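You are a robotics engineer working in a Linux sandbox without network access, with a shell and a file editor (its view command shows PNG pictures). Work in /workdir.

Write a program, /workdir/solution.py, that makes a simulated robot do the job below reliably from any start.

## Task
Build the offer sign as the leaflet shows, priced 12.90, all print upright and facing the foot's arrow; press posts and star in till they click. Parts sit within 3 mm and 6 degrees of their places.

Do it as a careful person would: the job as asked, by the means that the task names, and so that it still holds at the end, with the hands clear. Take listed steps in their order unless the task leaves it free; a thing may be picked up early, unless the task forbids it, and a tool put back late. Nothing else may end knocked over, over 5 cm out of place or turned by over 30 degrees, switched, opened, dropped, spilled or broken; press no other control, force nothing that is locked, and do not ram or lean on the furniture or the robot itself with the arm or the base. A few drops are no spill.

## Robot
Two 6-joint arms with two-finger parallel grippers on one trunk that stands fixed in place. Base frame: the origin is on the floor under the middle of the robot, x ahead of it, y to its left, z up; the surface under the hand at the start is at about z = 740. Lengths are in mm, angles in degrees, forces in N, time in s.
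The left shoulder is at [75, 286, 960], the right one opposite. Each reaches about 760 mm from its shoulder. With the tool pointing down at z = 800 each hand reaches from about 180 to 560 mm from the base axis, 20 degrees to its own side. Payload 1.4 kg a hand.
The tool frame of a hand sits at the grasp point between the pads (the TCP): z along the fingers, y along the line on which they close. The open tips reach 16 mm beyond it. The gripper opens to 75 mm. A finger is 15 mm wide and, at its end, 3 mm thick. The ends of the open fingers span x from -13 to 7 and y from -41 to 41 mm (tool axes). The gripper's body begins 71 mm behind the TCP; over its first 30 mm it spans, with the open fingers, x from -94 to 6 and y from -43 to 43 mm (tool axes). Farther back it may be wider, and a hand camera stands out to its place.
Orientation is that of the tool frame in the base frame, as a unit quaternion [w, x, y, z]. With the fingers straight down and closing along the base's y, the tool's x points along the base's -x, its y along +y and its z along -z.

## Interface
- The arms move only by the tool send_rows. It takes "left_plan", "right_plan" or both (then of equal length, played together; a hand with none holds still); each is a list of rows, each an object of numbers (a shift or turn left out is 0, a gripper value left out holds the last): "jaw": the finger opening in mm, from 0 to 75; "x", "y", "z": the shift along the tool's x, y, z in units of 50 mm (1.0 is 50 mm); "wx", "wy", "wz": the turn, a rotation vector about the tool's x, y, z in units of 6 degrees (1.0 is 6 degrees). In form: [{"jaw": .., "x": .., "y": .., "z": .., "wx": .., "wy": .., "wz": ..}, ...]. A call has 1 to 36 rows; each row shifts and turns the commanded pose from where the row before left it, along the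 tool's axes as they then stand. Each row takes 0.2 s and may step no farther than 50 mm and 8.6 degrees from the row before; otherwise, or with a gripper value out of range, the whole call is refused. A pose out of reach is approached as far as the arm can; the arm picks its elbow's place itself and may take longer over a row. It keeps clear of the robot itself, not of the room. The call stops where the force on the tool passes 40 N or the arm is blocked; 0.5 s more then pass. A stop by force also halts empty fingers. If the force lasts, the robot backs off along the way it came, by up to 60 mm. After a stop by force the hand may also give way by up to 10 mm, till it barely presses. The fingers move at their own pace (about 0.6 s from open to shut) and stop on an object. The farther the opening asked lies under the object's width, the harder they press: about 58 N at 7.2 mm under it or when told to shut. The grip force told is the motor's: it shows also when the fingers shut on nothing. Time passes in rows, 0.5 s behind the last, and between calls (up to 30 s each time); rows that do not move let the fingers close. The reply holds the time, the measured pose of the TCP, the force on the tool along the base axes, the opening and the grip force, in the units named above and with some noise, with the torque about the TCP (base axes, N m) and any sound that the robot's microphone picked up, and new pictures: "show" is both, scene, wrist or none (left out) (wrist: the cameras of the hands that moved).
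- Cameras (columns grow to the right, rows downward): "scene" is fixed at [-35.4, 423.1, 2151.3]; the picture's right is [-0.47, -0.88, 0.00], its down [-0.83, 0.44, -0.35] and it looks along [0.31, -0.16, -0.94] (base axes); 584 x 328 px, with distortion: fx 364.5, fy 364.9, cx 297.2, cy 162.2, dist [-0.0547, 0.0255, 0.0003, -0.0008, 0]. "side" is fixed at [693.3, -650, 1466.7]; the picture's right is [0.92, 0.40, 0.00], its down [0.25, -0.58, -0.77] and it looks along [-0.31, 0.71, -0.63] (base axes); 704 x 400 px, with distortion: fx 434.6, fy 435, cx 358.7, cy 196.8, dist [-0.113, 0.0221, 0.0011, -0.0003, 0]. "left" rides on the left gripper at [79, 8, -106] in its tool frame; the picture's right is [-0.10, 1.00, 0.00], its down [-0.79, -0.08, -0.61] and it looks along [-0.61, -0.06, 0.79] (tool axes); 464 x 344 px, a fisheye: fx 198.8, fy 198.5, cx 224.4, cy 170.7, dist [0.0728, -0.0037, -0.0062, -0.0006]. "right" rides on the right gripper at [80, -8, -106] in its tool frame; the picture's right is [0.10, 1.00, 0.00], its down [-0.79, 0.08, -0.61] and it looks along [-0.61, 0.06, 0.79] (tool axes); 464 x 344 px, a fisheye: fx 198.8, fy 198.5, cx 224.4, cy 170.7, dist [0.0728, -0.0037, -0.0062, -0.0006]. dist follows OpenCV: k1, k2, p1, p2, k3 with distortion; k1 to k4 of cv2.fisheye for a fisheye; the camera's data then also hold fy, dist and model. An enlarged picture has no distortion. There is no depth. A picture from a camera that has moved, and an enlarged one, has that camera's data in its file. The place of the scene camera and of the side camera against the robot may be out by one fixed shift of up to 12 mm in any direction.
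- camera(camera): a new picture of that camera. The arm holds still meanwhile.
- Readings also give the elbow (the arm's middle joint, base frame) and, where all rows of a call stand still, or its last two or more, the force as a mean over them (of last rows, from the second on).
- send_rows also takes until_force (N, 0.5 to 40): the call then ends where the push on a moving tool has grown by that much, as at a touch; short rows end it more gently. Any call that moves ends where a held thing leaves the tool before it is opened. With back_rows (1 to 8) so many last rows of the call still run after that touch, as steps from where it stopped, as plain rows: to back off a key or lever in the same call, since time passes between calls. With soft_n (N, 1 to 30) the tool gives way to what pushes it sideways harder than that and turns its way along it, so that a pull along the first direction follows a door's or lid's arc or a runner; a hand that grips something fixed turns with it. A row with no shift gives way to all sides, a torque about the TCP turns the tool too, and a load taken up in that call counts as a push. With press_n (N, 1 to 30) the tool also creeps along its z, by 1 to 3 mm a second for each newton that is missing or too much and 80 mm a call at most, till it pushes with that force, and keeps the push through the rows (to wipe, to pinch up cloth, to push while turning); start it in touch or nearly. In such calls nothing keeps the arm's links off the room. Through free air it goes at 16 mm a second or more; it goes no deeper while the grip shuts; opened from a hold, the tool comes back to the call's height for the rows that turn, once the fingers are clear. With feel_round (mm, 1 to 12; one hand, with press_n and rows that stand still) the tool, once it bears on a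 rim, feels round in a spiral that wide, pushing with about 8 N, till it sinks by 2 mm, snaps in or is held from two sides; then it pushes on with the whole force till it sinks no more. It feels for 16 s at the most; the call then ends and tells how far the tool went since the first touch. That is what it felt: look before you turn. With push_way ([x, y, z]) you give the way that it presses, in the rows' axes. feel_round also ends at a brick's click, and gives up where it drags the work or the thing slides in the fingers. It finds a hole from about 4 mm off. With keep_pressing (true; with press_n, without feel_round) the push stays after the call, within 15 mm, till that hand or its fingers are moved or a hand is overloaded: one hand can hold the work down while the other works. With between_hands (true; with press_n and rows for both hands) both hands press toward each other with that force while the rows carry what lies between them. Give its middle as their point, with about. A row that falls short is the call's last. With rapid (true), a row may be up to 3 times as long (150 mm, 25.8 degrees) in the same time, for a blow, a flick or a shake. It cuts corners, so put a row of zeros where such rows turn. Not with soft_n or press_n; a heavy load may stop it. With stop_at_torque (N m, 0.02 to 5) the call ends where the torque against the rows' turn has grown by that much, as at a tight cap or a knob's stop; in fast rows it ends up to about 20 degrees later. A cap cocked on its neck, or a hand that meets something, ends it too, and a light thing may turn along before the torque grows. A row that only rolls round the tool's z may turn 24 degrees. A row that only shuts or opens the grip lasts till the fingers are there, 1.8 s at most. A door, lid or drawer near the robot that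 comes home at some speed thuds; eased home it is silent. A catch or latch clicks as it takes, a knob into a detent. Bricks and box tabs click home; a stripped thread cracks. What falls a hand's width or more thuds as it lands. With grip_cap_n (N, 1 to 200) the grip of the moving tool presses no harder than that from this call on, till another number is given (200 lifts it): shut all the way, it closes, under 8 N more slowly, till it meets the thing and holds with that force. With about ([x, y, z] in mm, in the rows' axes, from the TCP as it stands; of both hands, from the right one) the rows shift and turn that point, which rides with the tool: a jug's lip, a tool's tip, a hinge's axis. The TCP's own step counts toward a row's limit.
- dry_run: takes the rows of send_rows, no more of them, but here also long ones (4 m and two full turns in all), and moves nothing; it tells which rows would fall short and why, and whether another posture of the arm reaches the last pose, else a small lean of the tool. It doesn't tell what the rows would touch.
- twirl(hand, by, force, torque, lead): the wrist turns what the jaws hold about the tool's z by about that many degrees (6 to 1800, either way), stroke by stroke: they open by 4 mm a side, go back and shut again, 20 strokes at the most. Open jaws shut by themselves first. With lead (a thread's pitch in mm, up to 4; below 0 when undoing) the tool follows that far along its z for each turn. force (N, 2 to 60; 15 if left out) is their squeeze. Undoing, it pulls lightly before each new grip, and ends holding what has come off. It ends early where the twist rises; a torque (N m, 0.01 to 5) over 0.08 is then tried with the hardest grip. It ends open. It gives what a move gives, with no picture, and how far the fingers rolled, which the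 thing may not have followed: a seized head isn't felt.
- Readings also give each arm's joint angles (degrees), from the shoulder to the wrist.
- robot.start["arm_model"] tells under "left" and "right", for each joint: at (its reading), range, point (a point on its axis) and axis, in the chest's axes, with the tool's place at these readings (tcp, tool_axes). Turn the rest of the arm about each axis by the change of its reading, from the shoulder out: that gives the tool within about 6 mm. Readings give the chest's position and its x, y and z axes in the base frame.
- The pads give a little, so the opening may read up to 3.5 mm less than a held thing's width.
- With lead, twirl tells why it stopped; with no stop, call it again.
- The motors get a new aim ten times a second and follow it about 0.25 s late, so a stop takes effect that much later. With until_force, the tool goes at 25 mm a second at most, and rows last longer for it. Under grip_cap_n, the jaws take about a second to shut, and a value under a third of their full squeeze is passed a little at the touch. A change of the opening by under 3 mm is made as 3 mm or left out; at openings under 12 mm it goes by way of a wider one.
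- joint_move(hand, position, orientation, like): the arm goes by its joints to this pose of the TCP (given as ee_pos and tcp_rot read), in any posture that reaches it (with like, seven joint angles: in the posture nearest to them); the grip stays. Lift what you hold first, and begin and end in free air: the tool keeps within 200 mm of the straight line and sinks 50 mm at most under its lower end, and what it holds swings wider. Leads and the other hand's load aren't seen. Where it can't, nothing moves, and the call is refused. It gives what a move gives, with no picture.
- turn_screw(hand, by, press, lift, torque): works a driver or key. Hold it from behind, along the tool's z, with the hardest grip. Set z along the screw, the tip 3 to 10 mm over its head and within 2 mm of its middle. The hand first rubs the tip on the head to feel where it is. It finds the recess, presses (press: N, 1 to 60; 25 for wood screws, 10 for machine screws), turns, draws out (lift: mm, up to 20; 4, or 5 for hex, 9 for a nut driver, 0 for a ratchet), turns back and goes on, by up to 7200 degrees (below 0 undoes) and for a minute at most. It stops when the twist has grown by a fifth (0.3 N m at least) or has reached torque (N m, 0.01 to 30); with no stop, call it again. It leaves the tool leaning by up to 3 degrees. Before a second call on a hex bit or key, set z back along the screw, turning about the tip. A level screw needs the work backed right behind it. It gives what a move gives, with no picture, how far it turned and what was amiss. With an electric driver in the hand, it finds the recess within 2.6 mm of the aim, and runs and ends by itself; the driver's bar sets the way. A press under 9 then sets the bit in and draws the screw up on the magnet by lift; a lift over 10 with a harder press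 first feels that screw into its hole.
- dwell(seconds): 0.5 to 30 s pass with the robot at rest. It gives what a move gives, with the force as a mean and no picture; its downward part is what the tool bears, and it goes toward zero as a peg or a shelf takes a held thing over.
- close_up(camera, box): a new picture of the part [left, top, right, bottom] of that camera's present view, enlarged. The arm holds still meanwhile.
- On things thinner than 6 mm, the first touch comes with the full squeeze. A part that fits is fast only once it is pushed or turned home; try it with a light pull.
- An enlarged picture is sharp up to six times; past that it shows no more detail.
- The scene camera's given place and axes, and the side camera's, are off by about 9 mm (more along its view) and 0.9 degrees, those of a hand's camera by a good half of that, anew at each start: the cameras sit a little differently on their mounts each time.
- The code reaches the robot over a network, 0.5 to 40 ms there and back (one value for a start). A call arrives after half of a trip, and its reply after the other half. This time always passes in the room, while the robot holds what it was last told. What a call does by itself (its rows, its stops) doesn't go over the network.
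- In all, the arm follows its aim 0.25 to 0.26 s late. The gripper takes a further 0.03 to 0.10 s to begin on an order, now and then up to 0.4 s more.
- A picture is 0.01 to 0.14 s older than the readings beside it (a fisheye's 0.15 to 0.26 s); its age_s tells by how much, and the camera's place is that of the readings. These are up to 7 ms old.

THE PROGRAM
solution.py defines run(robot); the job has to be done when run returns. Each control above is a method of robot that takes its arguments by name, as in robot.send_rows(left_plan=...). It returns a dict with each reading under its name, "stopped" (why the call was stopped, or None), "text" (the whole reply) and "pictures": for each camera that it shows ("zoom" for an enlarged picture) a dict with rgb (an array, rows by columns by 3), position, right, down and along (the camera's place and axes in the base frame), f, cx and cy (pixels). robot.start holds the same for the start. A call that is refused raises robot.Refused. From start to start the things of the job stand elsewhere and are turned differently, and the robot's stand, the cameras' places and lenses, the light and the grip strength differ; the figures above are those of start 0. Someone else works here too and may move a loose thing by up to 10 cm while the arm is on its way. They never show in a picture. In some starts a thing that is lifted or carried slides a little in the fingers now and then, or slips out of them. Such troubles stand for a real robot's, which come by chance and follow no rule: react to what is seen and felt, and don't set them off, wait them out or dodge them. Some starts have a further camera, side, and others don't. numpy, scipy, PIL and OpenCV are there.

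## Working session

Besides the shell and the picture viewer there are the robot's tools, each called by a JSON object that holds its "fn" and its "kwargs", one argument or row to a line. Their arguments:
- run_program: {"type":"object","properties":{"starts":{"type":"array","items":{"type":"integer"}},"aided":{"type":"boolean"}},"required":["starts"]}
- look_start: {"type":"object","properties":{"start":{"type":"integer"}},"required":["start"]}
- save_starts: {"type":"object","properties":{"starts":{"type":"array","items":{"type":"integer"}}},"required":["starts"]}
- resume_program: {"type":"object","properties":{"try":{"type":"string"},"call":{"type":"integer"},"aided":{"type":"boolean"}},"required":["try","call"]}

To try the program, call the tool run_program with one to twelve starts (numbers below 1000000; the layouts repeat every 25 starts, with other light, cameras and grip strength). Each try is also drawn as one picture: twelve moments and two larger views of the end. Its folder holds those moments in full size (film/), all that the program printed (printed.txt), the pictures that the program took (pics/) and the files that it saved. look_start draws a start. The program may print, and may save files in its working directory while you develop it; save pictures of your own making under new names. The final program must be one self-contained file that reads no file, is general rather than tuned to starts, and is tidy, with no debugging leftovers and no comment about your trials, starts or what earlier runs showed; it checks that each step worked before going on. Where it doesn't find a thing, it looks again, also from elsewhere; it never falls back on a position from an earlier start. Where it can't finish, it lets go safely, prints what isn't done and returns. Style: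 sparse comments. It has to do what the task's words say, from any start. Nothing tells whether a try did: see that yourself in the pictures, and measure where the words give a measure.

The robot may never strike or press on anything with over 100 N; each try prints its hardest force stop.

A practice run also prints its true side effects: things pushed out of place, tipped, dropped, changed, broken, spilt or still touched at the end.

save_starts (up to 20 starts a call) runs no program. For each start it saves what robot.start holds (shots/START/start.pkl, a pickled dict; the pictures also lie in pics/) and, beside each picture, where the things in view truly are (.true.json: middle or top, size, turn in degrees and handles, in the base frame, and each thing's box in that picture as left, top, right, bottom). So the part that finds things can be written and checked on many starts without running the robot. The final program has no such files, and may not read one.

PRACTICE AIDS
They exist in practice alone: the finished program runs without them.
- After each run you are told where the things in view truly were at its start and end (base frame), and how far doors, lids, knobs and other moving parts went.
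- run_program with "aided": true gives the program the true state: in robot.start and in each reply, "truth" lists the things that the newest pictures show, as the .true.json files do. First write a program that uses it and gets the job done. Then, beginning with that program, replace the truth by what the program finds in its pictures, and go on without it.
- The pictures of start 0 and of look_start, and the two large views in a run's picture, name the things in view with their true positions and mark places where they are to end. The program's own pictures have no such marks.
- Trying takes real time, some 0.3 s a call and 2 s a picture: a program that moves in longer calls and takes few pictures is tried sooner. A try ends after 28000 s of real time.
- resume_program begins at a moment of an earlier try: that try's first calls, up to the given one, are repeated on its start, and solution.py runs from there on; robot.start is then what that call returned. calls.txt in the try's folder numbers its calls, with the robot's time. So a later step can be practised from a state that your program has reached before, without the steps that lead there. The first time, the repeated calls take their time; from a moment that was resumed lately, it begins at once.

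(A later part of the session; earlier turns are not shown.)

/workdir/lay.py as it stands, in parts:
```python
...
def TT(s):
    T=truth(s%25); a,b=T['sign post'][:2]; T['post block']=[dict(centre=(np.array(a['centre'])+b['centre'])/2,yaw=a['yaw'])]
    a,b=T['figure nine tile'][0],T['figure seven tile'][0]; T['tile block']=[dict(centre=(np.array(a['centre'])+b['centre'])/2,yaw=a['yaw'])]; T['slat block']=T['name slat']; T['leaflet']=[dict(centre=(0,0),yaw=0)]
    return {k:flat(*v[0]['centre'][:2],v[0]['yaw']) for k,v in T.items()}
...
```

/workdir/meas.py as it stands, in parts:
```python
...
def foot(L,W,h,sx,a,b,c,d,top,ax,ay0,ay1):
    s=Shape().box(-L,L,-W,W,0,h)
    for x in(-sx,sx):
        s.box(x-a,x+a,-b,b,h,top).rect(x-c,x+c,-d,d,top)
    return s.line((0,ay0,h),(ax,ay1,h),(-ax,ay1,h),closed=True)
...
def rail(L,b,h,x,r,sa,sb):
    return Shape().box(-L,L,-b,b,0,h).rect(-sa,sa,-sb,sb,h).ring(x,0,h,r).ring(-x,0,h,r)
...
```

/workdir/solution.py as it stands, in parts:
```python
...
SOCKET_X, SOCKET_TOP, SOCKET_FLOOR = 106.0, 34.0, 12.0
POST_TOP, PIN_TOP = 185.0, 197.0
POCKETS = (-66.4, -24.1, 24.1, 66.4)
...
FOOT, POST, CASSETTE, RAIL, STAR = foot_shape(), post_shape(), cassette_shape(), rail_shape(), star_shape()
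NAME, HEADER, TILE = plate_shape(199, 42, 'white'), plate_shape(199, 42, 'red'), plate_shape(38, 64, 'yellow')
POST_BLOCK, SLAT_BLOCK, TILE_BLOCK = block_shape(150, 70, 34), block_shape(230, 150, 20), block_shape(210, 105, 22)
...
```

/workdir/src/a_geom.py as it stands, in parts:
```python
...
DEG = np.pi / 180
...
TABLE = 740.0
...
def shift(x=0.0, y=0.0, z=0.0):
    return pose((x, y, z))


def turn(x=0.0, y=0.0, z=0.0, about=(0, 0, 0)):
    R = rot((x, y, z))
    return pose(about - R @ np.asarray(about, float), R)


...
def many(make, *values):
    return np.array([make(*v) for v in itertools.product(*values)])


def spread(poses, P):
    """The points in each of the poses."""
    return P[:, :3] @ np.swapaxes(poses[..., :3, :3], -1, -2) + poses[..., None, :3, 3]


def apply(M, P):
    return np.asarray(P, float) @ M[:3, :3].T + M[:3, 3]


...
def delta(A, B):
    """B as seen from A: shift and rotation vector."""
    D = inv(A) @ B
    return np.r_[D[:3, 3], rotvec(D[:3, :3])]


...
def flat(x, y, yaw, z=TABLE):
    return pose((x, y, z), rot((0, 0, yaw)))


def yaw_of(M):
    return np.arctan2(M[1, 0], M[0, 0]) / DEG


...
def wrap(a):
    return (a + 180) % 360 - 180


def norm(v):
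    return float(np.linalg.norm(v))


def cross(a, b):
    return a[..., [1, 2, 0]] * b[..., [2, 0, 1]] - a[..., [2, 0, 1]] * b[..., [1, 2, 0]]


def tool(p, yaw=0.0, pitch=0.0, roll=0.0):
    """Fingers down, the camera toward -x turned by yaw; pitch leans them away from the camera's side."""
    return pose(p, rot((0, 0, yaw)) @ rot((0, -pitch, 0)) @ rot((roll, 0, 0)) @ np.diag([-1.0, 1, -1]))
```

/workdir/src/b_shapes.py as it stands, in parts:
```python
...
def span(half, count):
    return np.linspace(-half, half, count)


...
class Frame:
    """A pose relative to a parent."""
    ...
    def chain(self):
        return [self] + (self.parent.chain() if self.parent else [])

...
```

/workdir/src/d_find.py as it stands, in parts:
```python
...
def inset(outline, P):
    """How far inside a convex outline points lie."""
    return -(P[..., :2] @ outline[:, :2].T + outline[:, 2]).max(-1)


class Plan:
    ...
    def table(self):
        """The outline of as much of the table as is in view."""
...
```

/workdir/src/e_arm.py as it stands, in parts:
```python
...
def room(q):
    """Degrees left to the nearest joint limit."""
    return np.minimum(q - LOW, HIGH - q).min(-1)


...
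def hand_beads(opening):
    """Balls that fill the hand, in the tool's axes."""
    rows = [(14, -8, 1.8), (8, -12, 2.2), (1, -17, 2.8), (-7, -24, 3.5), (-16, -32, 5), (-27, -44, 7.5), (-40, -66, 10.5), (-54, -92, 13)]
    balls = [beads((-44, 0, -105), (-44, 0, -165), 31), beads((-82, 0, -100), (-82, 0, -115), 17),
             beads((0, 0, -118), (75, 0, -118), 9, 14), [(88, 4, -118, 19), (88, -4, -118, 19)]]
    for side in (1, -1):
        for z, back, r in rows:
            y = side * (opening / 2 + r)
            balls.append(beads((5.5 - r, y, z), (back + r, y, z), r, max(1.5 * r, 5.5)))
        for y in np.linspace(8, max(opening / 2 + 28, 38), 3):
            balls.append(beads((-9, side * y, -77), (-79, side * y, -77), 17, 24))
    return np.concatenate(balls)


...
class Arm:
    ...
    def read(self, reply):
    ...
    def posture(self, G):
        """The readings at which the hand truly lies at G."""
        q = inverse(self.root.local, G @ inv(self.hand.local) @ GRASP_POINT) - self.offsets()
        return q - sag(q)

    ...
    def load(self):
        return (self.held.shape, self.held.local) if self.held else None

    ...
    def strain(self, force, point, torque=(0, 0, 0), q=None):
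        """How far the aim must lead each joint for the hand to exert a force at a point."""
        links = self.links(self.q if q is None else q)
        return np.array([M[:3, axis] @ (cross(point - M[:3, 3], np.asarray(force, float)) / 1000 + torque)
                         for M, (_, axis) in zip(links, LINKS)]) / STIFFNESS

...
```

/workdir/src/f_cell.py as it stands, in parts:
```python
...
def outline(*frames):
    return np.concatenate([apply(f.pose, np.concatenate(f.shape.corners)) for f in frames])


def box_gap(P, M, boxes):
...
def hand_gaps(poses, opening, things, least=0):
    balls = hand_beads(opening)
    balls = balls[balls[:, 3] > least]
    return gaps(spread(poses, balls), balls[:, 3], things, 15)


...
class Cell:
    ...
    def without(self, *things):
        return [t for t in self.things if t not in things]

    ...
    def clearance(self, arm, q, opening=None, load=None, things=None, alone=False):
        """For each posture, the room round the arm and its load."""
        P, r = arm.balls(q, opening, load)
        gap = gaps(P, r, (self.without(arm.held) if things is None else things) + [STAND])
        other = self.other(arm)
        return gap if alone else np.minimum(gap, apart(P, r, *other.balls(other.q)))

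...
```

```bash
cd /workdir; cat > src/g_plan.py <<'EOF'
# ---------------------------------------------------------------- how to take each part and bring it to its seat

PAD = np.array([-1.0, 0, 8])


def grips(xs, zs, pitches, yaws=(0, 180)):
    """Hand poses, in a part's axes, that bring the middle of the pads to these places."""
    return many(lambda x, z, pitch, yaw: tool((x, 0, z), yaw, pitch) @ shift(*-PAD), xs, zs, pitches, yaws)


def width_in(grip, size):
    return float(np.round(np.abs(grip[:2, 1]) @ size))


class Kind(NamedTuple):
    grips: np.ndarray
    size: tuple  # between the pads, along x and y
    end: tuple  # half sizes of the end that enters
    lean: tuple  # how far one corner of that end is dipped to lead the way, along x and y
    aside: tuple  # how far from the walls that corner is set down
    rolls: tuple  # how far askew the fingers may take it, if it stands out of reach otherwise
    clicks: bool = False


ROLLS = (0, -3, 3, -6, 6, -9, 9, -13, 13)
POST_KIND = Kind(grips([0], (70, 95, 120, 145, 172), (0, 30, 45, 60, 75), (0, 90, 180, 270)), (24, 18), (12, 9), (6, 8), (4, 4), (0,), True)
SLAT_KIND = Kind(grips((-40, -20, 0, 20, 40), [32], range(-40, 41, 10)), (0, 5), (99.5, 0), (2.5, 0), (2.5, 0), ROLLS)
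CASSETTE_KIND = SLAT_KIND._replace(grips=grips(range(-10, 31, 5), [14], range(-15, 16, 5), [180]), size=(0, 18))
CASSETTE_KIND = CASSETTE_KIND._replace(grips=np.r_[CASSETTE_KIND.grips, turn(z=180) @ CASSETTE_KIND.grips])
TILE_KIND = Kind(grips((-6, 0, 6), [56], range(-40, 41, 10)), (0, 5), (19, 2.5), (6, 10), (4, 2.6), ROLLS)
RAIL_KIND = Kind(grips((-30, 0, 30), [12.5], range(-30, 31, 10)), (0, 22), (0, 0), (0, 0), (0, 0), range(-28, 29, 4))
STAR_KIND = Kind(grips([0], (52, 64), range(-60, 61, 10)), (0, 5), (15, 2.5), (7, 10), (4, 2.6), ROLLS, True)


def leaned(kind, corner, height, aside=1.0, lean=1.0):
    """A part's pose over the mouth that it enters, with the leading corner at this height."""
    (x, y), (along, across) = corner * kind.aside * aside, corner * kind.lean * lean
    return shift(-x, -y, height) @ turn(-across, along, about=np.r_[corner * kind.end, 0])


def ease(degrees):
    """The worth of being this far from the joints' limits."""
    return np.where(degrees < -1, -np.inf, np.minimum(degrees, 14) / 2 - 1.5 * np.maximum(4 - degrees, 0))


def leeway(gap):
    """The worth of a gap round the hand."""
    return np.where(gap < 1, -np.inf, np.minimum(gap, 10) / 2 - np.maximum(4 - gap, 0))


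def backed(G, distance, along_fingers):
    return G @ shift(z=-distance) if along_fingers else shift(z=distance) @ G


class Way(NamedTuple):
    merit: float
    arm: Arm
    take: np.ndarray  # the hand in the part's axes as it takes it
    grip: np.ndarray  # and as it holds it
    seat: np.ndarray  # the part in the foot's axes
    corner: np.ndarray
    short: float  # how far over the seat the hand has to stop


class Step:
    """One part's place in the sign, and every way in which a hand can put it there."""

    def __init__(self, part, kind, seats, mouth, built):
        self.part, self.kind, self.seats, self.depth = part, kind, seats, mouth - seats[0][2, 3]
        self.sideways, self.done = kind is POST_KIND, False
        corners = np.array(list(itertools.product(*[(-1.0, 1.0) if lean else (0.0,) for lean in kind.lean])))
        alone = [Frame('part', flat(0, 0, 0, TABLE + 300), part.shape)]
        heights = np.r_[0:48:3, 48:self.depth:10]
        self.rows, self.keys, self.values = [], [], []
        for seat, (index, grip) in itertools.product(seats, enumerate(kind.grips)):
            opening, S = width_in(grip, kind.size) + 12, flat(0, 0, 0) @ seat
            own = hand_gaps(alone[0].pose @ grip, opening, alone, 12.5)
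            down = hand_gaps(many(lambda z: S @ shift(z=z) @ grip, heights[heights <= self.depth]), opening, built)
            first = np.flatnonzero(np.r_[True, down < min(down[-1], 4)])[-1]
            if own < 2 or down[-1] < 1 or heights[first] > (40 if self.depth > 100 else 0):
                continue
            for corner in corners:
                keys = np.array([S @ shift(z=self.depth) @ leaned(kind, corner, z) @ grip for z in (25, -3)]
                                + [S @ shift(z=heights[first]) @ grip])
                gap = min(hand_gaps(keys, opening, built).min(), down[first:].min(), own + 2)
                self.rows.append((index, seat, corner, heights[first]))
                self.keys.append(shift(z=-TABLE) @ keys)
                self.values.append(leeway(gap) - 0.1 * heights[first])
        self.keys, self.indices = np.array(self.keys), np.array([row[0] for row in self.rows])
        pads, pitches = spread(kind.grips, PAD[None])[:, 0], np.arccos(-kind.grips[:, 2, 2]) / DEG
        self.values = self.values - (0.03 * pitches + 0.03 * np.abs(pads[:, 0]) + 0.03 * pads[:, 2])[self.indices]

    def takes(self, cell, arm, ignore=()):
        """For each grip, how well this arm can take the part where it stands, and the hand's pose for it."""
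        kind, here = self.kind, self.part.pose
        takes = np.array([[turn(x=roll, about=apply(grip, PAD)) @ grip for roll in kind.rolls] for grip in kind.grips])
        G = here @ takes
        q = arm.posture(np.stack([G, backed(G, 40, self.sideways), shift(z=25) @ G], axis=2))
        rolls = np.abs(kind.rolls)
        merit = ease(room(q).min(-1) + 3) - (0.15 * rolls if kind is RAIL_KIND else 0.5 * rolls + 0.05 * rolls ** 2)
        best = merit.argmax(1)
        merit, takes, q = [a[np.arange(len(best)), best] for a in (merit, takes, q)]
        things = cell.without(self.part, *ignore)
        for k in np.flatnonzero(np.isfinite(merit)):
            opening = width_in(kind.grips[k], kind.size) + 22
            merit[k] += leeway(cell.clearance(arm, q[k], opening, things=things, alone=True).min())
        return merit, takes

    def merits(self, arm, taking, feet):
        """For each pose of the foot, the merit of each row."""
        static = self.values + taking[self.indices]
        merits, rows = np.full((len(feet), len(static)), -np.inf), np.flatnonzero(np.isfinite(static))
        for k in range(0, len(feet) if len(rows) else 0, 100):
            q = arm.posture(feet[k:k + 100, None, None] @ self.keys[rows][:, ::2])
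            merits[k:k + 100, rows] = static[rows] + ease(room(q).min(-1))
        return merits

    def best(self, cell, foot, offers, things):
        """The best way that is also clear of these things, given each arm's takes; or None."""
        ways = []
        for arm, (taking, takes) in offers.items():
            merits = self.merits(arm, taking, foot[None])[0]
            for k in np.argsort(-merits)[:40]:
                if np.isfinite(merits[k]) and (not ways or merits[k] + 5 > max(way.merit for way in ways)):
                    index, seat, corner, short = self.rows[k]
                    gap = cell.clearance(arm, arm.posture(foot @ self.keys[k]), 30, things=things, alone=True).min()
                    ways.append(Way(merits[k] + leeway(gap / 2), arm, takes[index], self.kind.grips[index], seat, corner, short))
        return max((way for way in ways if np.isfinite(way.merit)), key=lambda way: way.merit, default=None)


# ---------------------------------------------------------------- sliding the foot to where both arms can work on it

SLIDING_FORCE = 11.5
SOLE = np.array(list(itertools.product(span(105, 5), span(30, 3), [0])))
SOCKET_GRIPS = grips((-SOCKET_X, SOCKET_X), [22.5], (-15, 0, 15, 30, 45), (0, 90, 180, 270))
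SOCKET_SIZE = (36, 30)


def footprint(shape):
    middle, half = shape.boxes[0]
    x, y = np.meshgrid(span(half[0], 2 + int(half[0] / 8)), span(half[1], 2 + int(half[1] / 8)))
    edge = (np.abs(x) == half[0]) | (np.abs(y) == half[1]) | (half[1] > 20) & (np.abs(x) % 40 < 8)
    return np.c_[x[edge], y[edge], np.full(edge.sum(), 9.0)]


def ground_gaps(poses, shape, things, table):
    """For a thing lying in each of these poses, the room to the other things and to the table's edge."""
    P = spread(poses, footprint(shape))
    gap = inset(table, P) + 12
    for thing in things:
        if thing.parent is None:
            gap = np.minimum(gap, box_gap(P.reshape(-1, 3), thing.pose, thing.shape.boxes[:1]).reshape(gap.shape))
    return gap.min(-1)


def planar(M):
    return np.r_[M[:2, 3], yaw_of(M)]


def effort(a, b):
    return np.hypot(np.linalg.norm((a - b)[..., :2], axis=-1), 2.0 * wrap(a - b)[..., 2])


def slide(*places):
    """Poses along straight stretches between places on the table."""
    path = [places[0]]
    for goal in places[1:]:
        d = np.r_[(goal - path[-1])[:2], wrap(goal[2] - path[-1][2])]
        path += list(path[-1] + d * np.linspace(0, 1, int(effort(goal, path[-1]) / 8) + 2)[1:, None])
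    return np.array([flat(*p) for p in path])


def sliding_strain(arm, q, F, onward):
    """The joints' lead that overcomes the foot's friction on its way from one pose to the next."""
    P = apply(F, SOLE)
    v = apply(onward, SOLE) - P
    forces = SLIDING_FORCE * v / (np.linalg.norm(v, axis=1)[:, None] + 1e-6) / len(P)
    return arm.strain(forces.sum(0), F[:3, 3], cross(P - F[:3, 3], forces).sum(0) / 1000, q)


def best_stroke(cell, path, things):
    """The arm and grip on a socket that take the foot farthest along a path, and how far."""
    best = (-np.inf, None, None, 0)
    for arm in cell.arms:
        Q = arm.posture(path[None] @ SOCKET_GRIPS[:, None])
        above = arm.posture(shift(z=45) @ path[0] @ SOCKET_GRIPS)
        for grip, q, over in zip(SOCKET_GRIPS, Q, above):
            count = np.argmin(np.r_[room(q) > 3, False]) if room(over) > 0 else 0
            bonus = 2 * min(0.95, -grip[2, 2])
            if count > 1 and count + bonus > best[0]:
                aims = q[:count - 1] + [sliding_strain(arm, *a) for a in zip(q[:count - 1], path, path[1:])]
                gap = cell.clearance(arm, q[:count], width_in(grip, SOCKET_SIZE) + 20, things=things, alone=True)
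                count = np.argmin(np.r_[np.r_[True, room(aims) > -5] & (gap > 8), False])
                if count > 1 and count + bonus > best[0]:
                    best = (count + bonus, arm, grip, count)
    return best[1:]


def slide_path(cell, foot, goal, things, table):
    """A clear path for the foot that the arms can take it along, or None."""
    start = planar(foot.pose)
    turning = wrap(goal[2] - start[2])
    middles = (start + goal) / 2 + cell.rng.normal(0, 1, (400, 3)) * [70, 70, 0]
    middles[:, 2] = start[2] + turning * cell.rng.uniform(-0.3, 1.3, len(middles))
    middles = middles[np.argsort(effort(start, middles) + effort(middles, goal))]
    least = min(ground_gaps(foot.pose, FOOT, things, table) - 2, 18)
    tried = 0
    for path in itertools.chain([slide(start, goal)], (slide(start, middle, goal) for middle in middles)):
        if np.all(ground_gaps(path, FOOT, things, table) > np.minimum(least + np.arange(len(path)) / 2, 18)):
            rest, tried = path, tried + 1
            for _ in range(4):
                count = best_stroke(cell, rest, things)[2]
                if count == len(rest):
                    return path
                rest = rest[max(count - 2, 0):]
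            if tried > 5:
                break
    return None


def foot_places(cell, foot, steps, things, table, ignore):
    """Places for the foot, the best first, at which every part can be brought to its seat."""
    places = np.array([planar(foot.pose)] + list(itertools.product(range(270, 520, 25), range(-150, 226, 25), range(0, 360, 10))))
    feet = np.array([flat(*p) for p in places])
    gap = ground_gaps(feet, FOOT, things, table)
    loss = 0.01 * effort(places, places[0]) + 0.05 * np.maximum(70 - gap, 0) + np.where(gap < 22, np.inf, 0)
    offers = {step: {arm: step.takes(cell, arm, ignore) for arm in cell.arms} for step in steps}
    for step in steps[::-1]:
        alive = np.flatnonzero(loss < np.inf)
        merit = np.max([step.merits(arm, taking, feet[alive]).max(1) for arm, (taking, _) in offers[step].items()], axis=0)
        if np.isfinite(merit).any():
            loss[alive] += (merit.max() - merit) ** 2 / 4
            loss[loss > loss.min() + 60] = np.inf
    order = [k for k in np.argsort(loss)[:30] if loss[k] < np.inf]
    for step in steps:
        ways = [step.best(cell, feet[k], offers[step], things) for k in order]
        merit = np.array([way.merit if way else -40 for way in ways])
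        loss[order] += (merit.max(initial=-40) - merit) ** 2 / 8
    return places[sorted(order, key=lambda k: loss[k])]
EOF
cat > src/h_job.py <<'EOF'
# ---------------------------------------------------------------- the job

PRICE = '1290'
NAME_Z, CASSETTE_Z, HEADER_Z, RAIL_Z = 34.0, 76.0, 152.0, SOCKET_FLOOR + POST_TOP
POCKET_FLOOR, SLOT_FLOOR = CASSETTE_Z + 12, RAIL_Z + 6
SURVEY = np.array([[-4, -9, 106, 63, 0, 0], [-30, 14, 72, 74, 14, 55], [-8, 3, 89, 72, -18, -58], [-36, 14, 80, 50, 0, -3]])
LOOSE, SEATED = np.array([1, 1, 0, 0, 0, 0.3]), np.array([0.4, 0.4, 0.3, 0.8, 0.5, 0.4])


class Job(Cell):
    def __init__(self, robot):
        super().__init__(robot)
        self.leaflet, self.foot = Frame('leaflet', np.eye(4), LEAFLET), Frame('foot', np.eye(4), FOOT)
        self.rail, self.cassette = Frame('top rail', np.eye(4), RAIL), Frame('price cassette', np.eye(4), CASSETTE)
        slats, tiles, posts = self.blocks = [Frame(name + ' block', np.eye(4), shape) for name, shape in
                                             (('slat', SLAT_BLOCK), ('tile', TILE_BLOCK), ('post', POST_BLOCK))]
        self.name, self.header, self.star = [Frame(name, shift(0, y, 8), shape, slats) for name, y, shape in
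                                             (('name slat', 0, NAME), ('header slat', 55, HEADER), ('star', -55, STAR))]
        self.tiles = [Frame('tile', shift(x, y, 8), TILE, tiles) for y in (-32, 32) for x in (-70, 0, 70)]
        self.posts = [Frame('post', shift(x, 0, 8), POST, posts) for x in (-40, 40)]
        self.steps, self.table = [], None

    def list_steps(self, figures):
        def both(x, z):
            return [shift(x, 0, z), shift(x, 0, z) @ turn(z=180)]

        listed = [(post, POST_KIND, both(x, SOCKET_FLOOR), SOCKET_TOP) for post, x in zip(self.posts, (-SOCKET_X, SOCKET_X))]
        listed += [(self.name, SLAT_KIND, [shift(z=NAME_Z)], RAIL_Z), (self.cassette, CASSETTE_KIND, [shift(z=CASSETTE_Z)], RAIL_Z)]
        listed += [(figures[f], TILE_KIND, [shift(x, 0, POCKET_FLOOR)], CASSETTE_Z + 24) for f, x in zip(PRICE, POCKETS)]
        listed += [(self.header, SLAT_KIND, [shift(z=HEADER_Z)], RAIL_Z), (self.rail, RAIL_KIND, both(0, RAIL_Z), RAIL_Z + 12),
                   (self.star, STAR_KIND, [shift(z=SLOT_FLOOR)], RAIL_Z + 18)]
        built = [Frame('foot', flat(0, 0, 0), FOOT)]
        for part, kind, seats, mouth in listed:
            self.steps.append(Step(part, kind, seats, mouth, built))
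            built = built + [Frame(part.name, flat(0, 0, 0) @ seats[0], part.shape)]
EOF
cat > t2.py <<'EOF'
from lay import *
class R:
    class Refused(Exception): pass
LEAF={1:(700,345,-82),3:(745,335,-82),5:(668,362,-97),7:(708,368,-85),8:(658,311,-83),10:(675,355,-88),11:(700,385,-87),12:(655,372,-88)}
def mock(s,steps=None):
    r=R(); r.start=pickle.load(open(f'shots/{s}/start.pkl','rb')); j=Job(r); T=TT(s)
    j.foot.local=T['sign foot']; j.rail.local=T['top rail']; j.cassette.local=T['price cassette']; j.leaflet.local=flat(*LEAF.get(s,(700,370,-88)))
    for b in j.blocks: b.local=T[b.name]
    j.things=[j.leaflet,j.foot,j.rail,j.cassette,*j.blocks,j.name,j.header,j.star,*j.tiles,*j.posts]
    fx=min(outline(*j.things)[:,0].min()-15,240); j.table=np.array([[-1,0,fx],[1,0,-900],[0,1,-650],[0,-1,-520.]])
    j.list_steps(dict(zip('951027',j.tiles))); return j
def show(j,st,w):
    if not w: return st.part.name[:6]+' NONE'
    p=apply(w.grip,PAD); pit=np.degrees(np.arcsin(-w.grip[2,0])); yaw=np.degrees(np.arctan2(-w.grip[0,1],w.grip[1,1]))
    return f"{st.part.name[:4]} {w.arm.side[0]} m{w.merit:.0f} x{p[0]:.0f} z{p[2]:.0f} y{yaw:.0f} p{pit:.0f} r{norm(delta(w.take,w.grip)[3:]):.0f} s{w.short:.0f}"
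if __name__=='__main__':
  for s in map(int,sys.argv[1:]):
    t=time.time(); j=mock(s); t1=time.time()
    things=j.without(j.foot,j.rail); P=foot_places(j,j.foot,j.steps,things,j.table,[j.foot]); t2=time.time()
    print(s,planar(j.foot.pose).round(),'->',P[:3].tolist(),'t %.1f %.1f'%(t1-t,t2-t1))
    F=flat(*P[0]); print('   ',' | '.join(show(j,st,st.best(j,F,{a:st.takes(j,a,[j.foot]) for a in j.arms},things)) for st in j.steps))
    path=slide_path(j,j.foot,P[0],things,j.table); out=[]
    while path is not None:
        a,g,n=best_stroke(j,path,things); out.append((a.side,n)); path=path[n-2:] if n<len(path) else None
    print('   ',out,'%.1f'%(time.time()-t2))
EOF
cp t2.py mock.py; python3 mock.py 0 1 3
```

```text
0 [ 600.  -85. -161.] -> [[295.0, 125.0, 260.0], [295.0, 100.0, 260.0], [370.0, 25.0, 200.0]] t 1.5 2.2
    post r m22 x0 z172 y180 p45 r0 s0 | post r m24 x0 z145 y180 p30 r0 s0 | name l m16 x-40 z32 y-0 p-0 r0 s36 | pric l m17 x30 z14 y180 p-10 r0 s9 | tile r m20 x6 z56 y180 p20 r0 s0 | tile l m27 x-6 z56 y-0 p20 r0 s0 | tile r m27 x0 z56 y180 p10 r0 s0 | tile r m27 x0 z56 y180 p10 r0 s0 | head l m27 x0 z32 y-0 p30 r0 s0 | top  l m24 x0 z12 y-0 p20 r0 s0 | star l m27 x0 z52 y-0 p30 r0 s0
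    [] 1.5
1 [463.  50.  78.] -> [[320.0, 75.0, 280.0], [320.0, 75.0, 270.0], [320.0, 100.0, 280.0]] t 1.3 2.9
    post r m22 x0 z95 y90 p75 r0 s0 | post r m24 x0 z120 y90 p60 r0 s0 | name l m15 x-40 z32 y-0 p-0 r0 s36 | pric l m21 x-30 z14 y-0 p10 r0 s18 | tile r m23 x6 z56 y180 p20 r0 s0 | tile r m27 x0 z56 y180 p10 r0 s0 | tile r m27 x0 z56 y180 p10 r0 s0 | tile r m27 x6 z56 y180 p-0 r0 s0 | head l m25 x0 z32 y-0 p20 r3 s0 | top  l m24 x0 z12 y-0 p20 r0 s0 | star l m27 x0 z52 y-0 p20 r0 s0
    [('left', np.int64(46))] 1.0
3 [529. 158. -24.] -> [[345.0, 75.0, 110.0], [345.0, 50.0, 110.0], [345.0, 75.0, 290.0]] t 1.4 1.9
    post r m24 x0 z120 y90 p60 r0 s0 | post r m24 x0 z120 y90 p60 r0 s0 | name l m13 x40 z32 y180 p-0 r0 s36 | pric l m21 x30 z14 y180 p10 r0 s18 | tile r m27 x0 z56 y-0 p10 r0 s0 | tile r m27 x0 z56 y-0 p10 r0 s0 | tile r m25 x-6 z56 y-0 p10 r0 s0 | tile r m24 x-6 z56 y-0 p20 r0 s0 | head l m14 x-40 z32 y180 p20 r9 s0 | top  r m16 x30 z12 y-0 p-30 r0 s0 | star l m27 x0 z52 y180 p20 r0 s0
    [('left', np.int64(43))] 0.9
```

```bash
cd /workdir; sed -i 's/loss = 0.01 \* effort/loss = 0.03 * effort/' src/g_plan.py; cat > t2.py <<'EOF'
from mock import *
for s in range(13):
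    j=mock(s); things=j.without(j.foot,j.rail); P=foot_places(j,j.foot,j.steps,things,j.table,[j.foot]); t2=time.time()
    for k in range(min(len(P),6)):
        path=slide_path(j,j.foot,P[k],things,j.table)
        if path is not None: break
    out=[]
    while path is not None:
        a,g,n=best_stroke(j,path,things); out.append((a.side[0],int(n))); path=path[n-2:] if n<len(path) else None
    W=[st.best(j,flat(*P[k]),{a:st.takes(j,a,[j.foot]) for a in j.arms},things) for st in j.steps]
    print(s,planar(j.foot.pose).round(),'->',k,P[k],out,'%.1f'%(time.time()-t2),' | '.join(show(j,st,w) for st,w in zip(j.steps,W) if not w or w.merit<14 or norm(delta(w.take,w.grip)[3:])>1))
EOF
python3 t2.py
```

```text
0 [ 600.  -85. -161.] -> 2 [370.  25. 200.] [('r', 35)] 2.8 name l m8 x-40 z32 y-0 p-10 r0 s30
1 [463.  50.  78.] -> 0 [320.  75. 280.] [('l', 46)] 1.1 head l m25 x0 z32 y-0 p20 r3 s0
2 [467. 113.  90.] -> 0 [320.  75.  90.] [('l', 20)] 1.0 
3 [529. 158. -24.] -> 0 [345.  75. 110.] [('l', 43)] 1.0 name l m13 x40 z32 y180 p-0 r0 s36 | head l m14 x-40 z32 y180 p20 r9 s0
4 [549.  43. 147.] -> 0 [295.  75. 270.] [('l', 46)] 1.1 
5 [340.  16.  43.] -> 0 [320.  75. 290.] [('l', 32)] 1.1 top  r m20 x0 z12 y-0 p30 r4 s0
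6 [ 546. -121.  163.] -> 0 [320.  75. 100.] [('r', 42)] 1.0 price  NONE | head l m18 x0 z32 y180 p20 r9 s0
7 [535. 142.  51.] -> 0 [370.  75. 130.] [('l', 31)] 1.0 name l m10 x40 z32 y180 p-0 r0 s36
8 [487.  -2. 169.] -> 0 [395. 100. 160.] [('l', 19)] 1.2 name l m8 x40 z32 y180 p-0 r0 s36
9 [540.  65.  58.] -> 0 [295.  50.  90.] [('l', 34)] 1.1 
10 [545. 202.  86.] -> 0 [420.  50.  30.] [('l', 32)] 1.2 post NONE | name l m6 x40 z32 y180 p-10 r0 s30 | price  NONE
11 [421. 118.  89.] -> 0 [295.  75.  90.] [('l', 18)] 1.0 
12 [ 723. -119.  173.] -> 5 [345.  75. 290.] [] 6.1 name l m13 x-40 z32 y-0 p-0 r0 s36
```

```bash
cd /workdir; python3 - <<'EOF'
s=open('src/e_arm.py').read()
s=s.replace("np.linspace(8, max(opening / 2 + 28, 38), 3)","np.linspace(6, max(opening / 2 + 10, 28), 3)")
open('src/e_arm.py','w').write(s)
s=open('src/g_plan.py').read()
i=s.index("        best = merit.argmax(1)"); j=s.index("    def merits(")
s=s[:i]+'''        things, worth, best = cell.without(self.part, *ignore), np.full(len(takes), -np.inf), merit.argmax(1)
        for k, grip in enumerate(kind.grips):
            for r in np.argsort(-merit[k])[:5]:
                if merit[k, r] + 5 > worth[k]:
                    gap = cell.clearance(arm, q[k, r], width_in(grip, kind.size) + SPARE, things=things, alone=True).min()
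                    if merit[k, r] + leeway(gap) > worth[k]:
                        worth[k], best[k] = merit[k, r] + leeway(gap), r
        return worth, takes[np.arange(len(best)), best]

'''+s[j:]
s=s.replace("PAD = np.array([-1.0, 0, 8])","PAD = np.array([-1.0, 0, 8])\nSPARE = 18")
s=s.replace('''    order = [k for k in np.argsort(loss)[:30] if loss[k] < np.inf]
''','''    order = []
    for k in np.argsort(loss)[:np.isfinite(loss).sum()]:
        if len(order) < 40 and np.all(effort(places[order], places[k]) > 28):
            order.append(k)
''')
open('src/g_plan.py','w').write(s)
EOF
cat > t3.py <<'EOF'
from mock import *
j=mock(12); things=j.without(j.foot,j.rail); path=slide(planar(j.foot.pose),np.array([345,75,290.])); print(ground_gaps(path,FOOT,things,j.table).min())
for _ in range(4):
    a,g,n=best_stroke(j,path,things); print(a and a.side,n,len(path),g is not None and apply(g,PAD)); 
    path=path[max(n-2,0):]
for arm in j.arms:
  for g in SOCKET_GRIPS:
    q=arm.posture(path[:6]@g)
    if room(q[0])>0: print(arm.side,apply(g,PAD),q[0].round(),room(q).round(),sliding_strain(arm,q[0],path[0],path[1]).round(),j.clearance(arm,q,52,things=things,alone=True).round(1))
EOF
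python3 t3.py | head -30
```

```text
-9.0
None 0 62 False
None 0 62 False
None 0 62 False
None 0 62 False
right [106.    0.   22.5] [21. 68. 47. 37. 14. 25.] [23. 29. 33. 37. 41. 44.] [  4.   1.   2.  11. -10.  -2.] [ 9.   2.4 -2.7 -6.2 -7.6 -7.6]
right [106.    0.   22.5] [24. 57. 77.  4. 21. 23.] [53. 54. 56. 57. 59. 60.] [  4.   1.   2.  10. -10.  -1.] [ -5.2 -13.9 -21.5 -22.6 -16.4 -10.5]
```

```bash
cd /workdir; python3 - <<'EOF'
s=open('src/g_plan.py').read()
i=s.index("def slide_path("); j=s.index("def foot_places(")
s=s[:i]+'''def slide_path(cell, foot, goal, things, table):
    """A clear path for the foot that the arms can take it along, or None."""
    start = planar(foot.pose)
    middles = np.array(list(itertools.product(range(300, 700, 45), range(-180, 271, 45), start[2] + np.arange(0, 360, 25.7))))
    middles = middles[np.argsort(effort(start, middles) + effort(middles, goal))][:500]
    least = min(ground_gaps(foot.pose, FOOT, things, table) - 2, 18)
    paths = itertools.chain([slide(start, goal)], (slide(start, middle, goal) for middle in middles))
    clear = (p for p in paths if np.all(ground_gaps(p, FOOT, things, table) > np.minimum(least + np.arange(len(p)) / 2, 18)))
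    for path in itertools.islice(clear, 50):
        rest = path
        for _ in range(4):
            count = best_stroke(cell, rest, things)[2]
            if count == len(rest):
                return path
            if count < 4:
                break
            rest = rest[count - 2:]
    return None


'''+s[j:]
s=s.replace("(-15, 0, 15, 30, 45), (0, 90","(-12, 0, 12, 24, 36, 48), (0, 90").replace("& (gap > 8)","& (gap > 6)")
open('src/g_plan.py','w').write(s)
EOF
python3 t2.py
```

```text
0 [ 600.  -85. -161.] -> 0 [295. 125. 260.] [('r', 72)] 2.6 
1 [463.  50.  78.] -> 0 [295.  75.  90.] [('l', 23)] 1.7 tile r m22 x-6 z56 y-0 p20 r3 s0 | head l m25 x-20 z32 y180 p20 r3 s0
2 [467. 113.  90.] -> 0 [295.  75.  90.] [('l', 24)] 1.5 
3 [529. 158. -24.] -> 0 [345.  75. 110.] [('l', 43)] 1.5 name l m13 x40 z32 y180 p-0 r0 s36 | head l m14 x-40 z32 y180 p20 r9 s0
4 [549.  43. 147.] -> 0 [295. 100. 270.] [('l', 46)] 1.8 
5 [340.  16.  43.] -> 0 [320.  75. 290.] [('l', 35)] 1.8 
6 [ 546. -121.  163.] -> 0 [320.  75.  90.] [('l', 43)] 1.6 head l m18 x0 z32 y180 p20 r9 s0
7 [535. 142.  51.] -> 0 [370.  75. 130.] [('l', 31)] 1.7 name l m10 x40 z32 y180 p-0 r0 s36
8 [487.  -2. 169.] -> 0 [295.  50. 270.] [('l', 37)] 1.7 
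9 [540.  65.  58.] -> 0 [295.  50.  90.] [('r', 34)] 1.6 
10 [545. 202.  86.] -> 0 [420.  50.  30.] [('l', 33)] 1.7 post NONE | name l m7 x40 z32 y180 p-10 r0 s30
11 [421. 118.  89.] -> 0 [320.  75. 100.] [('l', 15)] 1.6 
12 [ 723. -119.  173.] -> 5 [345.  75. 270.] [] 8.1 name l m11 x-40 z32 y-0 p-0 r0 s36
```

```bash
cd /workdir; cat > t3.py <<'EOF'
from mock import *
j=mock(10); things=j.without(j.foot,j.rail); off={st:{a:st.takes(j,a,[j.foot]) for a in j.arms} for st in j.steps}
for p in [(420,50,30),(380,25,140),(400,20,130),(400,20,310),(350,25,150),(350,25,330),(440,20,100),(440,20,280),(330,20,90),(330,20,270)]:
    F=flat(*p); print(p,ground_gaps(F,FOOT,things,j.table).round(),[round(max(st.merits(a,off[st][a][0],F[None]).max(),-99)) for st in j.steps for a in [j.right if st.part.name in('post','tile') else j.left]],[(round(w.merit) if w else None) for w in [st.best(j,F,off[st],things) for st in j.steps]])
j=mock(12); things=j.without(j.foot,j.rail)
for mid in [(600,50,173),(600,20,200),(520,30,180)]:
  path=slide(planar(j.foot.pose),np.array(mid),np.array([345,75,290.])); print(mid,ground_gaps(path,FOOT,things,j.table).min())
  for _ in range(4):
    a,g,n=best_stroke(j,path,things); print('  ',a and a.side,n,len(path),g is not None and apply(g,PAD)); 
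    if n<3 or n==len(path): break
    path=path[max(n-2,0):]
  for arm in j.arms:
    for g in SOCKET_GRIPS:
      q=arm.posture(path[:6]@g)
      if room(q[0])>0: print('    ',arm.side,apply(g,PAD),q[0].round(),room(q).round(),sliding_strain(arm,q[0],path[0],path[1]).round(),j.clearance(arm,q,50,things=things,alone=True).round(1))
EOF
python3 t3.py | head -40
```

```text
(420, 50, 30) 34.0 [19, -99, 2, 11, 22, 22, -99, -99, 22, -99, 21] [24, None, 7, 16, 27, 27, 26, 24, 27, 23, 26]
(380, 25, 140) 24.0 [19, 19, -99, 15, 22, 22, 21, 22, 22, -99, 22] [24, 24, None, 20, 27, 27, 26, 27, 27, None, 27]
(400, 20, 130) 18.0 [19, 19, -99, 14, 21, 20, 21, 21, 22, -99, 22] [24, 24, None, 19, 26, 25, 26, 26, 27, None, 27]
(400, 20, 310) 18.0 [19, 19, -99, 15, 22, 21, 20, 20, 22, -99, 22] [24, 24, None, 20, 27, 26, 26, 25, 27, None, 27]
(350, 25, 150) -13.0 [19, 19, -99, 15, 22, 22, 22, 22, 22, -99, 22] [24, 24, None, 20, 27, 27, 27, 27, 27, 12, 27]
(350, 25, 330) -13.0 [19, 19, -99, 15, 22, 22, 22, 21, 22, -99, 22] [24, 24, None, 20, 27, 27, 27, 26, 27, 12, 27]
(440, 20, 100) 8.0 [19, 19, -99, 10, 22, 22, 6, -99, 22, -99, 22] [24, 24, None, 15, 27, 27, 11, None, 27, 20, 27]
(440, 20, 280) 8.0 [19, 19, -99, 11, -99, 6, 22, 22, 22, -99, 22] [24, 24, None, 16, None, 26, 27, 27, 27, 20, 27]
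(330, 20, 90) 1.0 [18, 19, 1, 14, 22, 22, 21, 15, 22, -99, 22] [23, 24, 6, 19, 27, 27, 26, 20, 27, 24, 27]
(330, 20, 270) 1.0 [19, 19, 1, 15, 17, 22, 22, 22, 22, -99, 22] [24, 24, 6, 20, 22, 27, 27, 27, 27, 24, 27]
(600, 50, 173) -9.0
   None 0 72 False
     right [106.    0.   22.5] [22. 62. 62. 23. 17. 25.] [38. 38. 39. 40. 40. 41.] [  5.   0.   1.   4. -15.  -1.] [-0.2 -0.7  1.4  5.6 11.  13.1]
     right [106.    0.   22.5] [24. 56. 81. -1. 23. 22.] [54. 54. 54. 54. 55. 55.] [  5.   0.   1.   3. -15.  -1.] [-6.  -4.5 -3.2 -0.4  3.6  8.4]
     right [106.    0.   22.5] [ 10.  79.  29.  53. -46. -66.] [ 5. 11. 16. 20. 23. 26.] [  5.   1.   1.   7. -13.  -1.] [13.2 13.2 13.2 13.2 13.2 13.2]
(600, 20, 200) -9.0
   None 0 66 False
     right [106.    0.   22.5] [22. 62. 62. 23. 17. 25.] [38. 40. 42. 44. 46. 47.] [  5.   1.   1.   6. -14.  -2.] [ -0.2  -4.7  -8.3 -10.6 -10.9 -10. ]
     right [106.    0.   22.5] [24. 56. 81. -1. 23. 22.] [54. 55. 55. 56. 57. 57.] [  5.   1.   1.   5. -14.  -1.] [ -6.   -9.6 -11.5 -11.2 -10.2  -7.9]
     right [106.    0.   22.5] [ 10.  79.  29.  53. -46. -66.] [ 5.  8. 10. 12. 14. 16.] [  5.   1.   1.   8. -12.  -0.] [13.2 13.2 13.2 13.2 13.2 13.2]
(520, 30, 180) -9.0
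   None 0 69 False
     right [106.    0.   22.5] [22. 62. 62. 23. 17. 25.] [38. 40. 42. 44. 46. 48.] [  4.   1.   1.   9. -12.  -1.] [-0.2 -3.8 -4.9 -3.   0.7  5.2]
     right [106.    0.   22.5] [24. 56. 81. -1. 23. 22.] [54. 55. 55. 56. 57. 57.] [  4.   1.   1.   7. -12.  -0.] [-6.  -7.7 -5.9 -3.5 -2.3 -0.5]
     right [106.    0.   22.5] [ 10.  79.  29.  53. -46. -66.] [ 5. 13. 18. 23. 27. 30.] [  4.   1.   2.  11. -11.   1.] [13.2 13.2 13.2 13.2 13.2 13.2]
```

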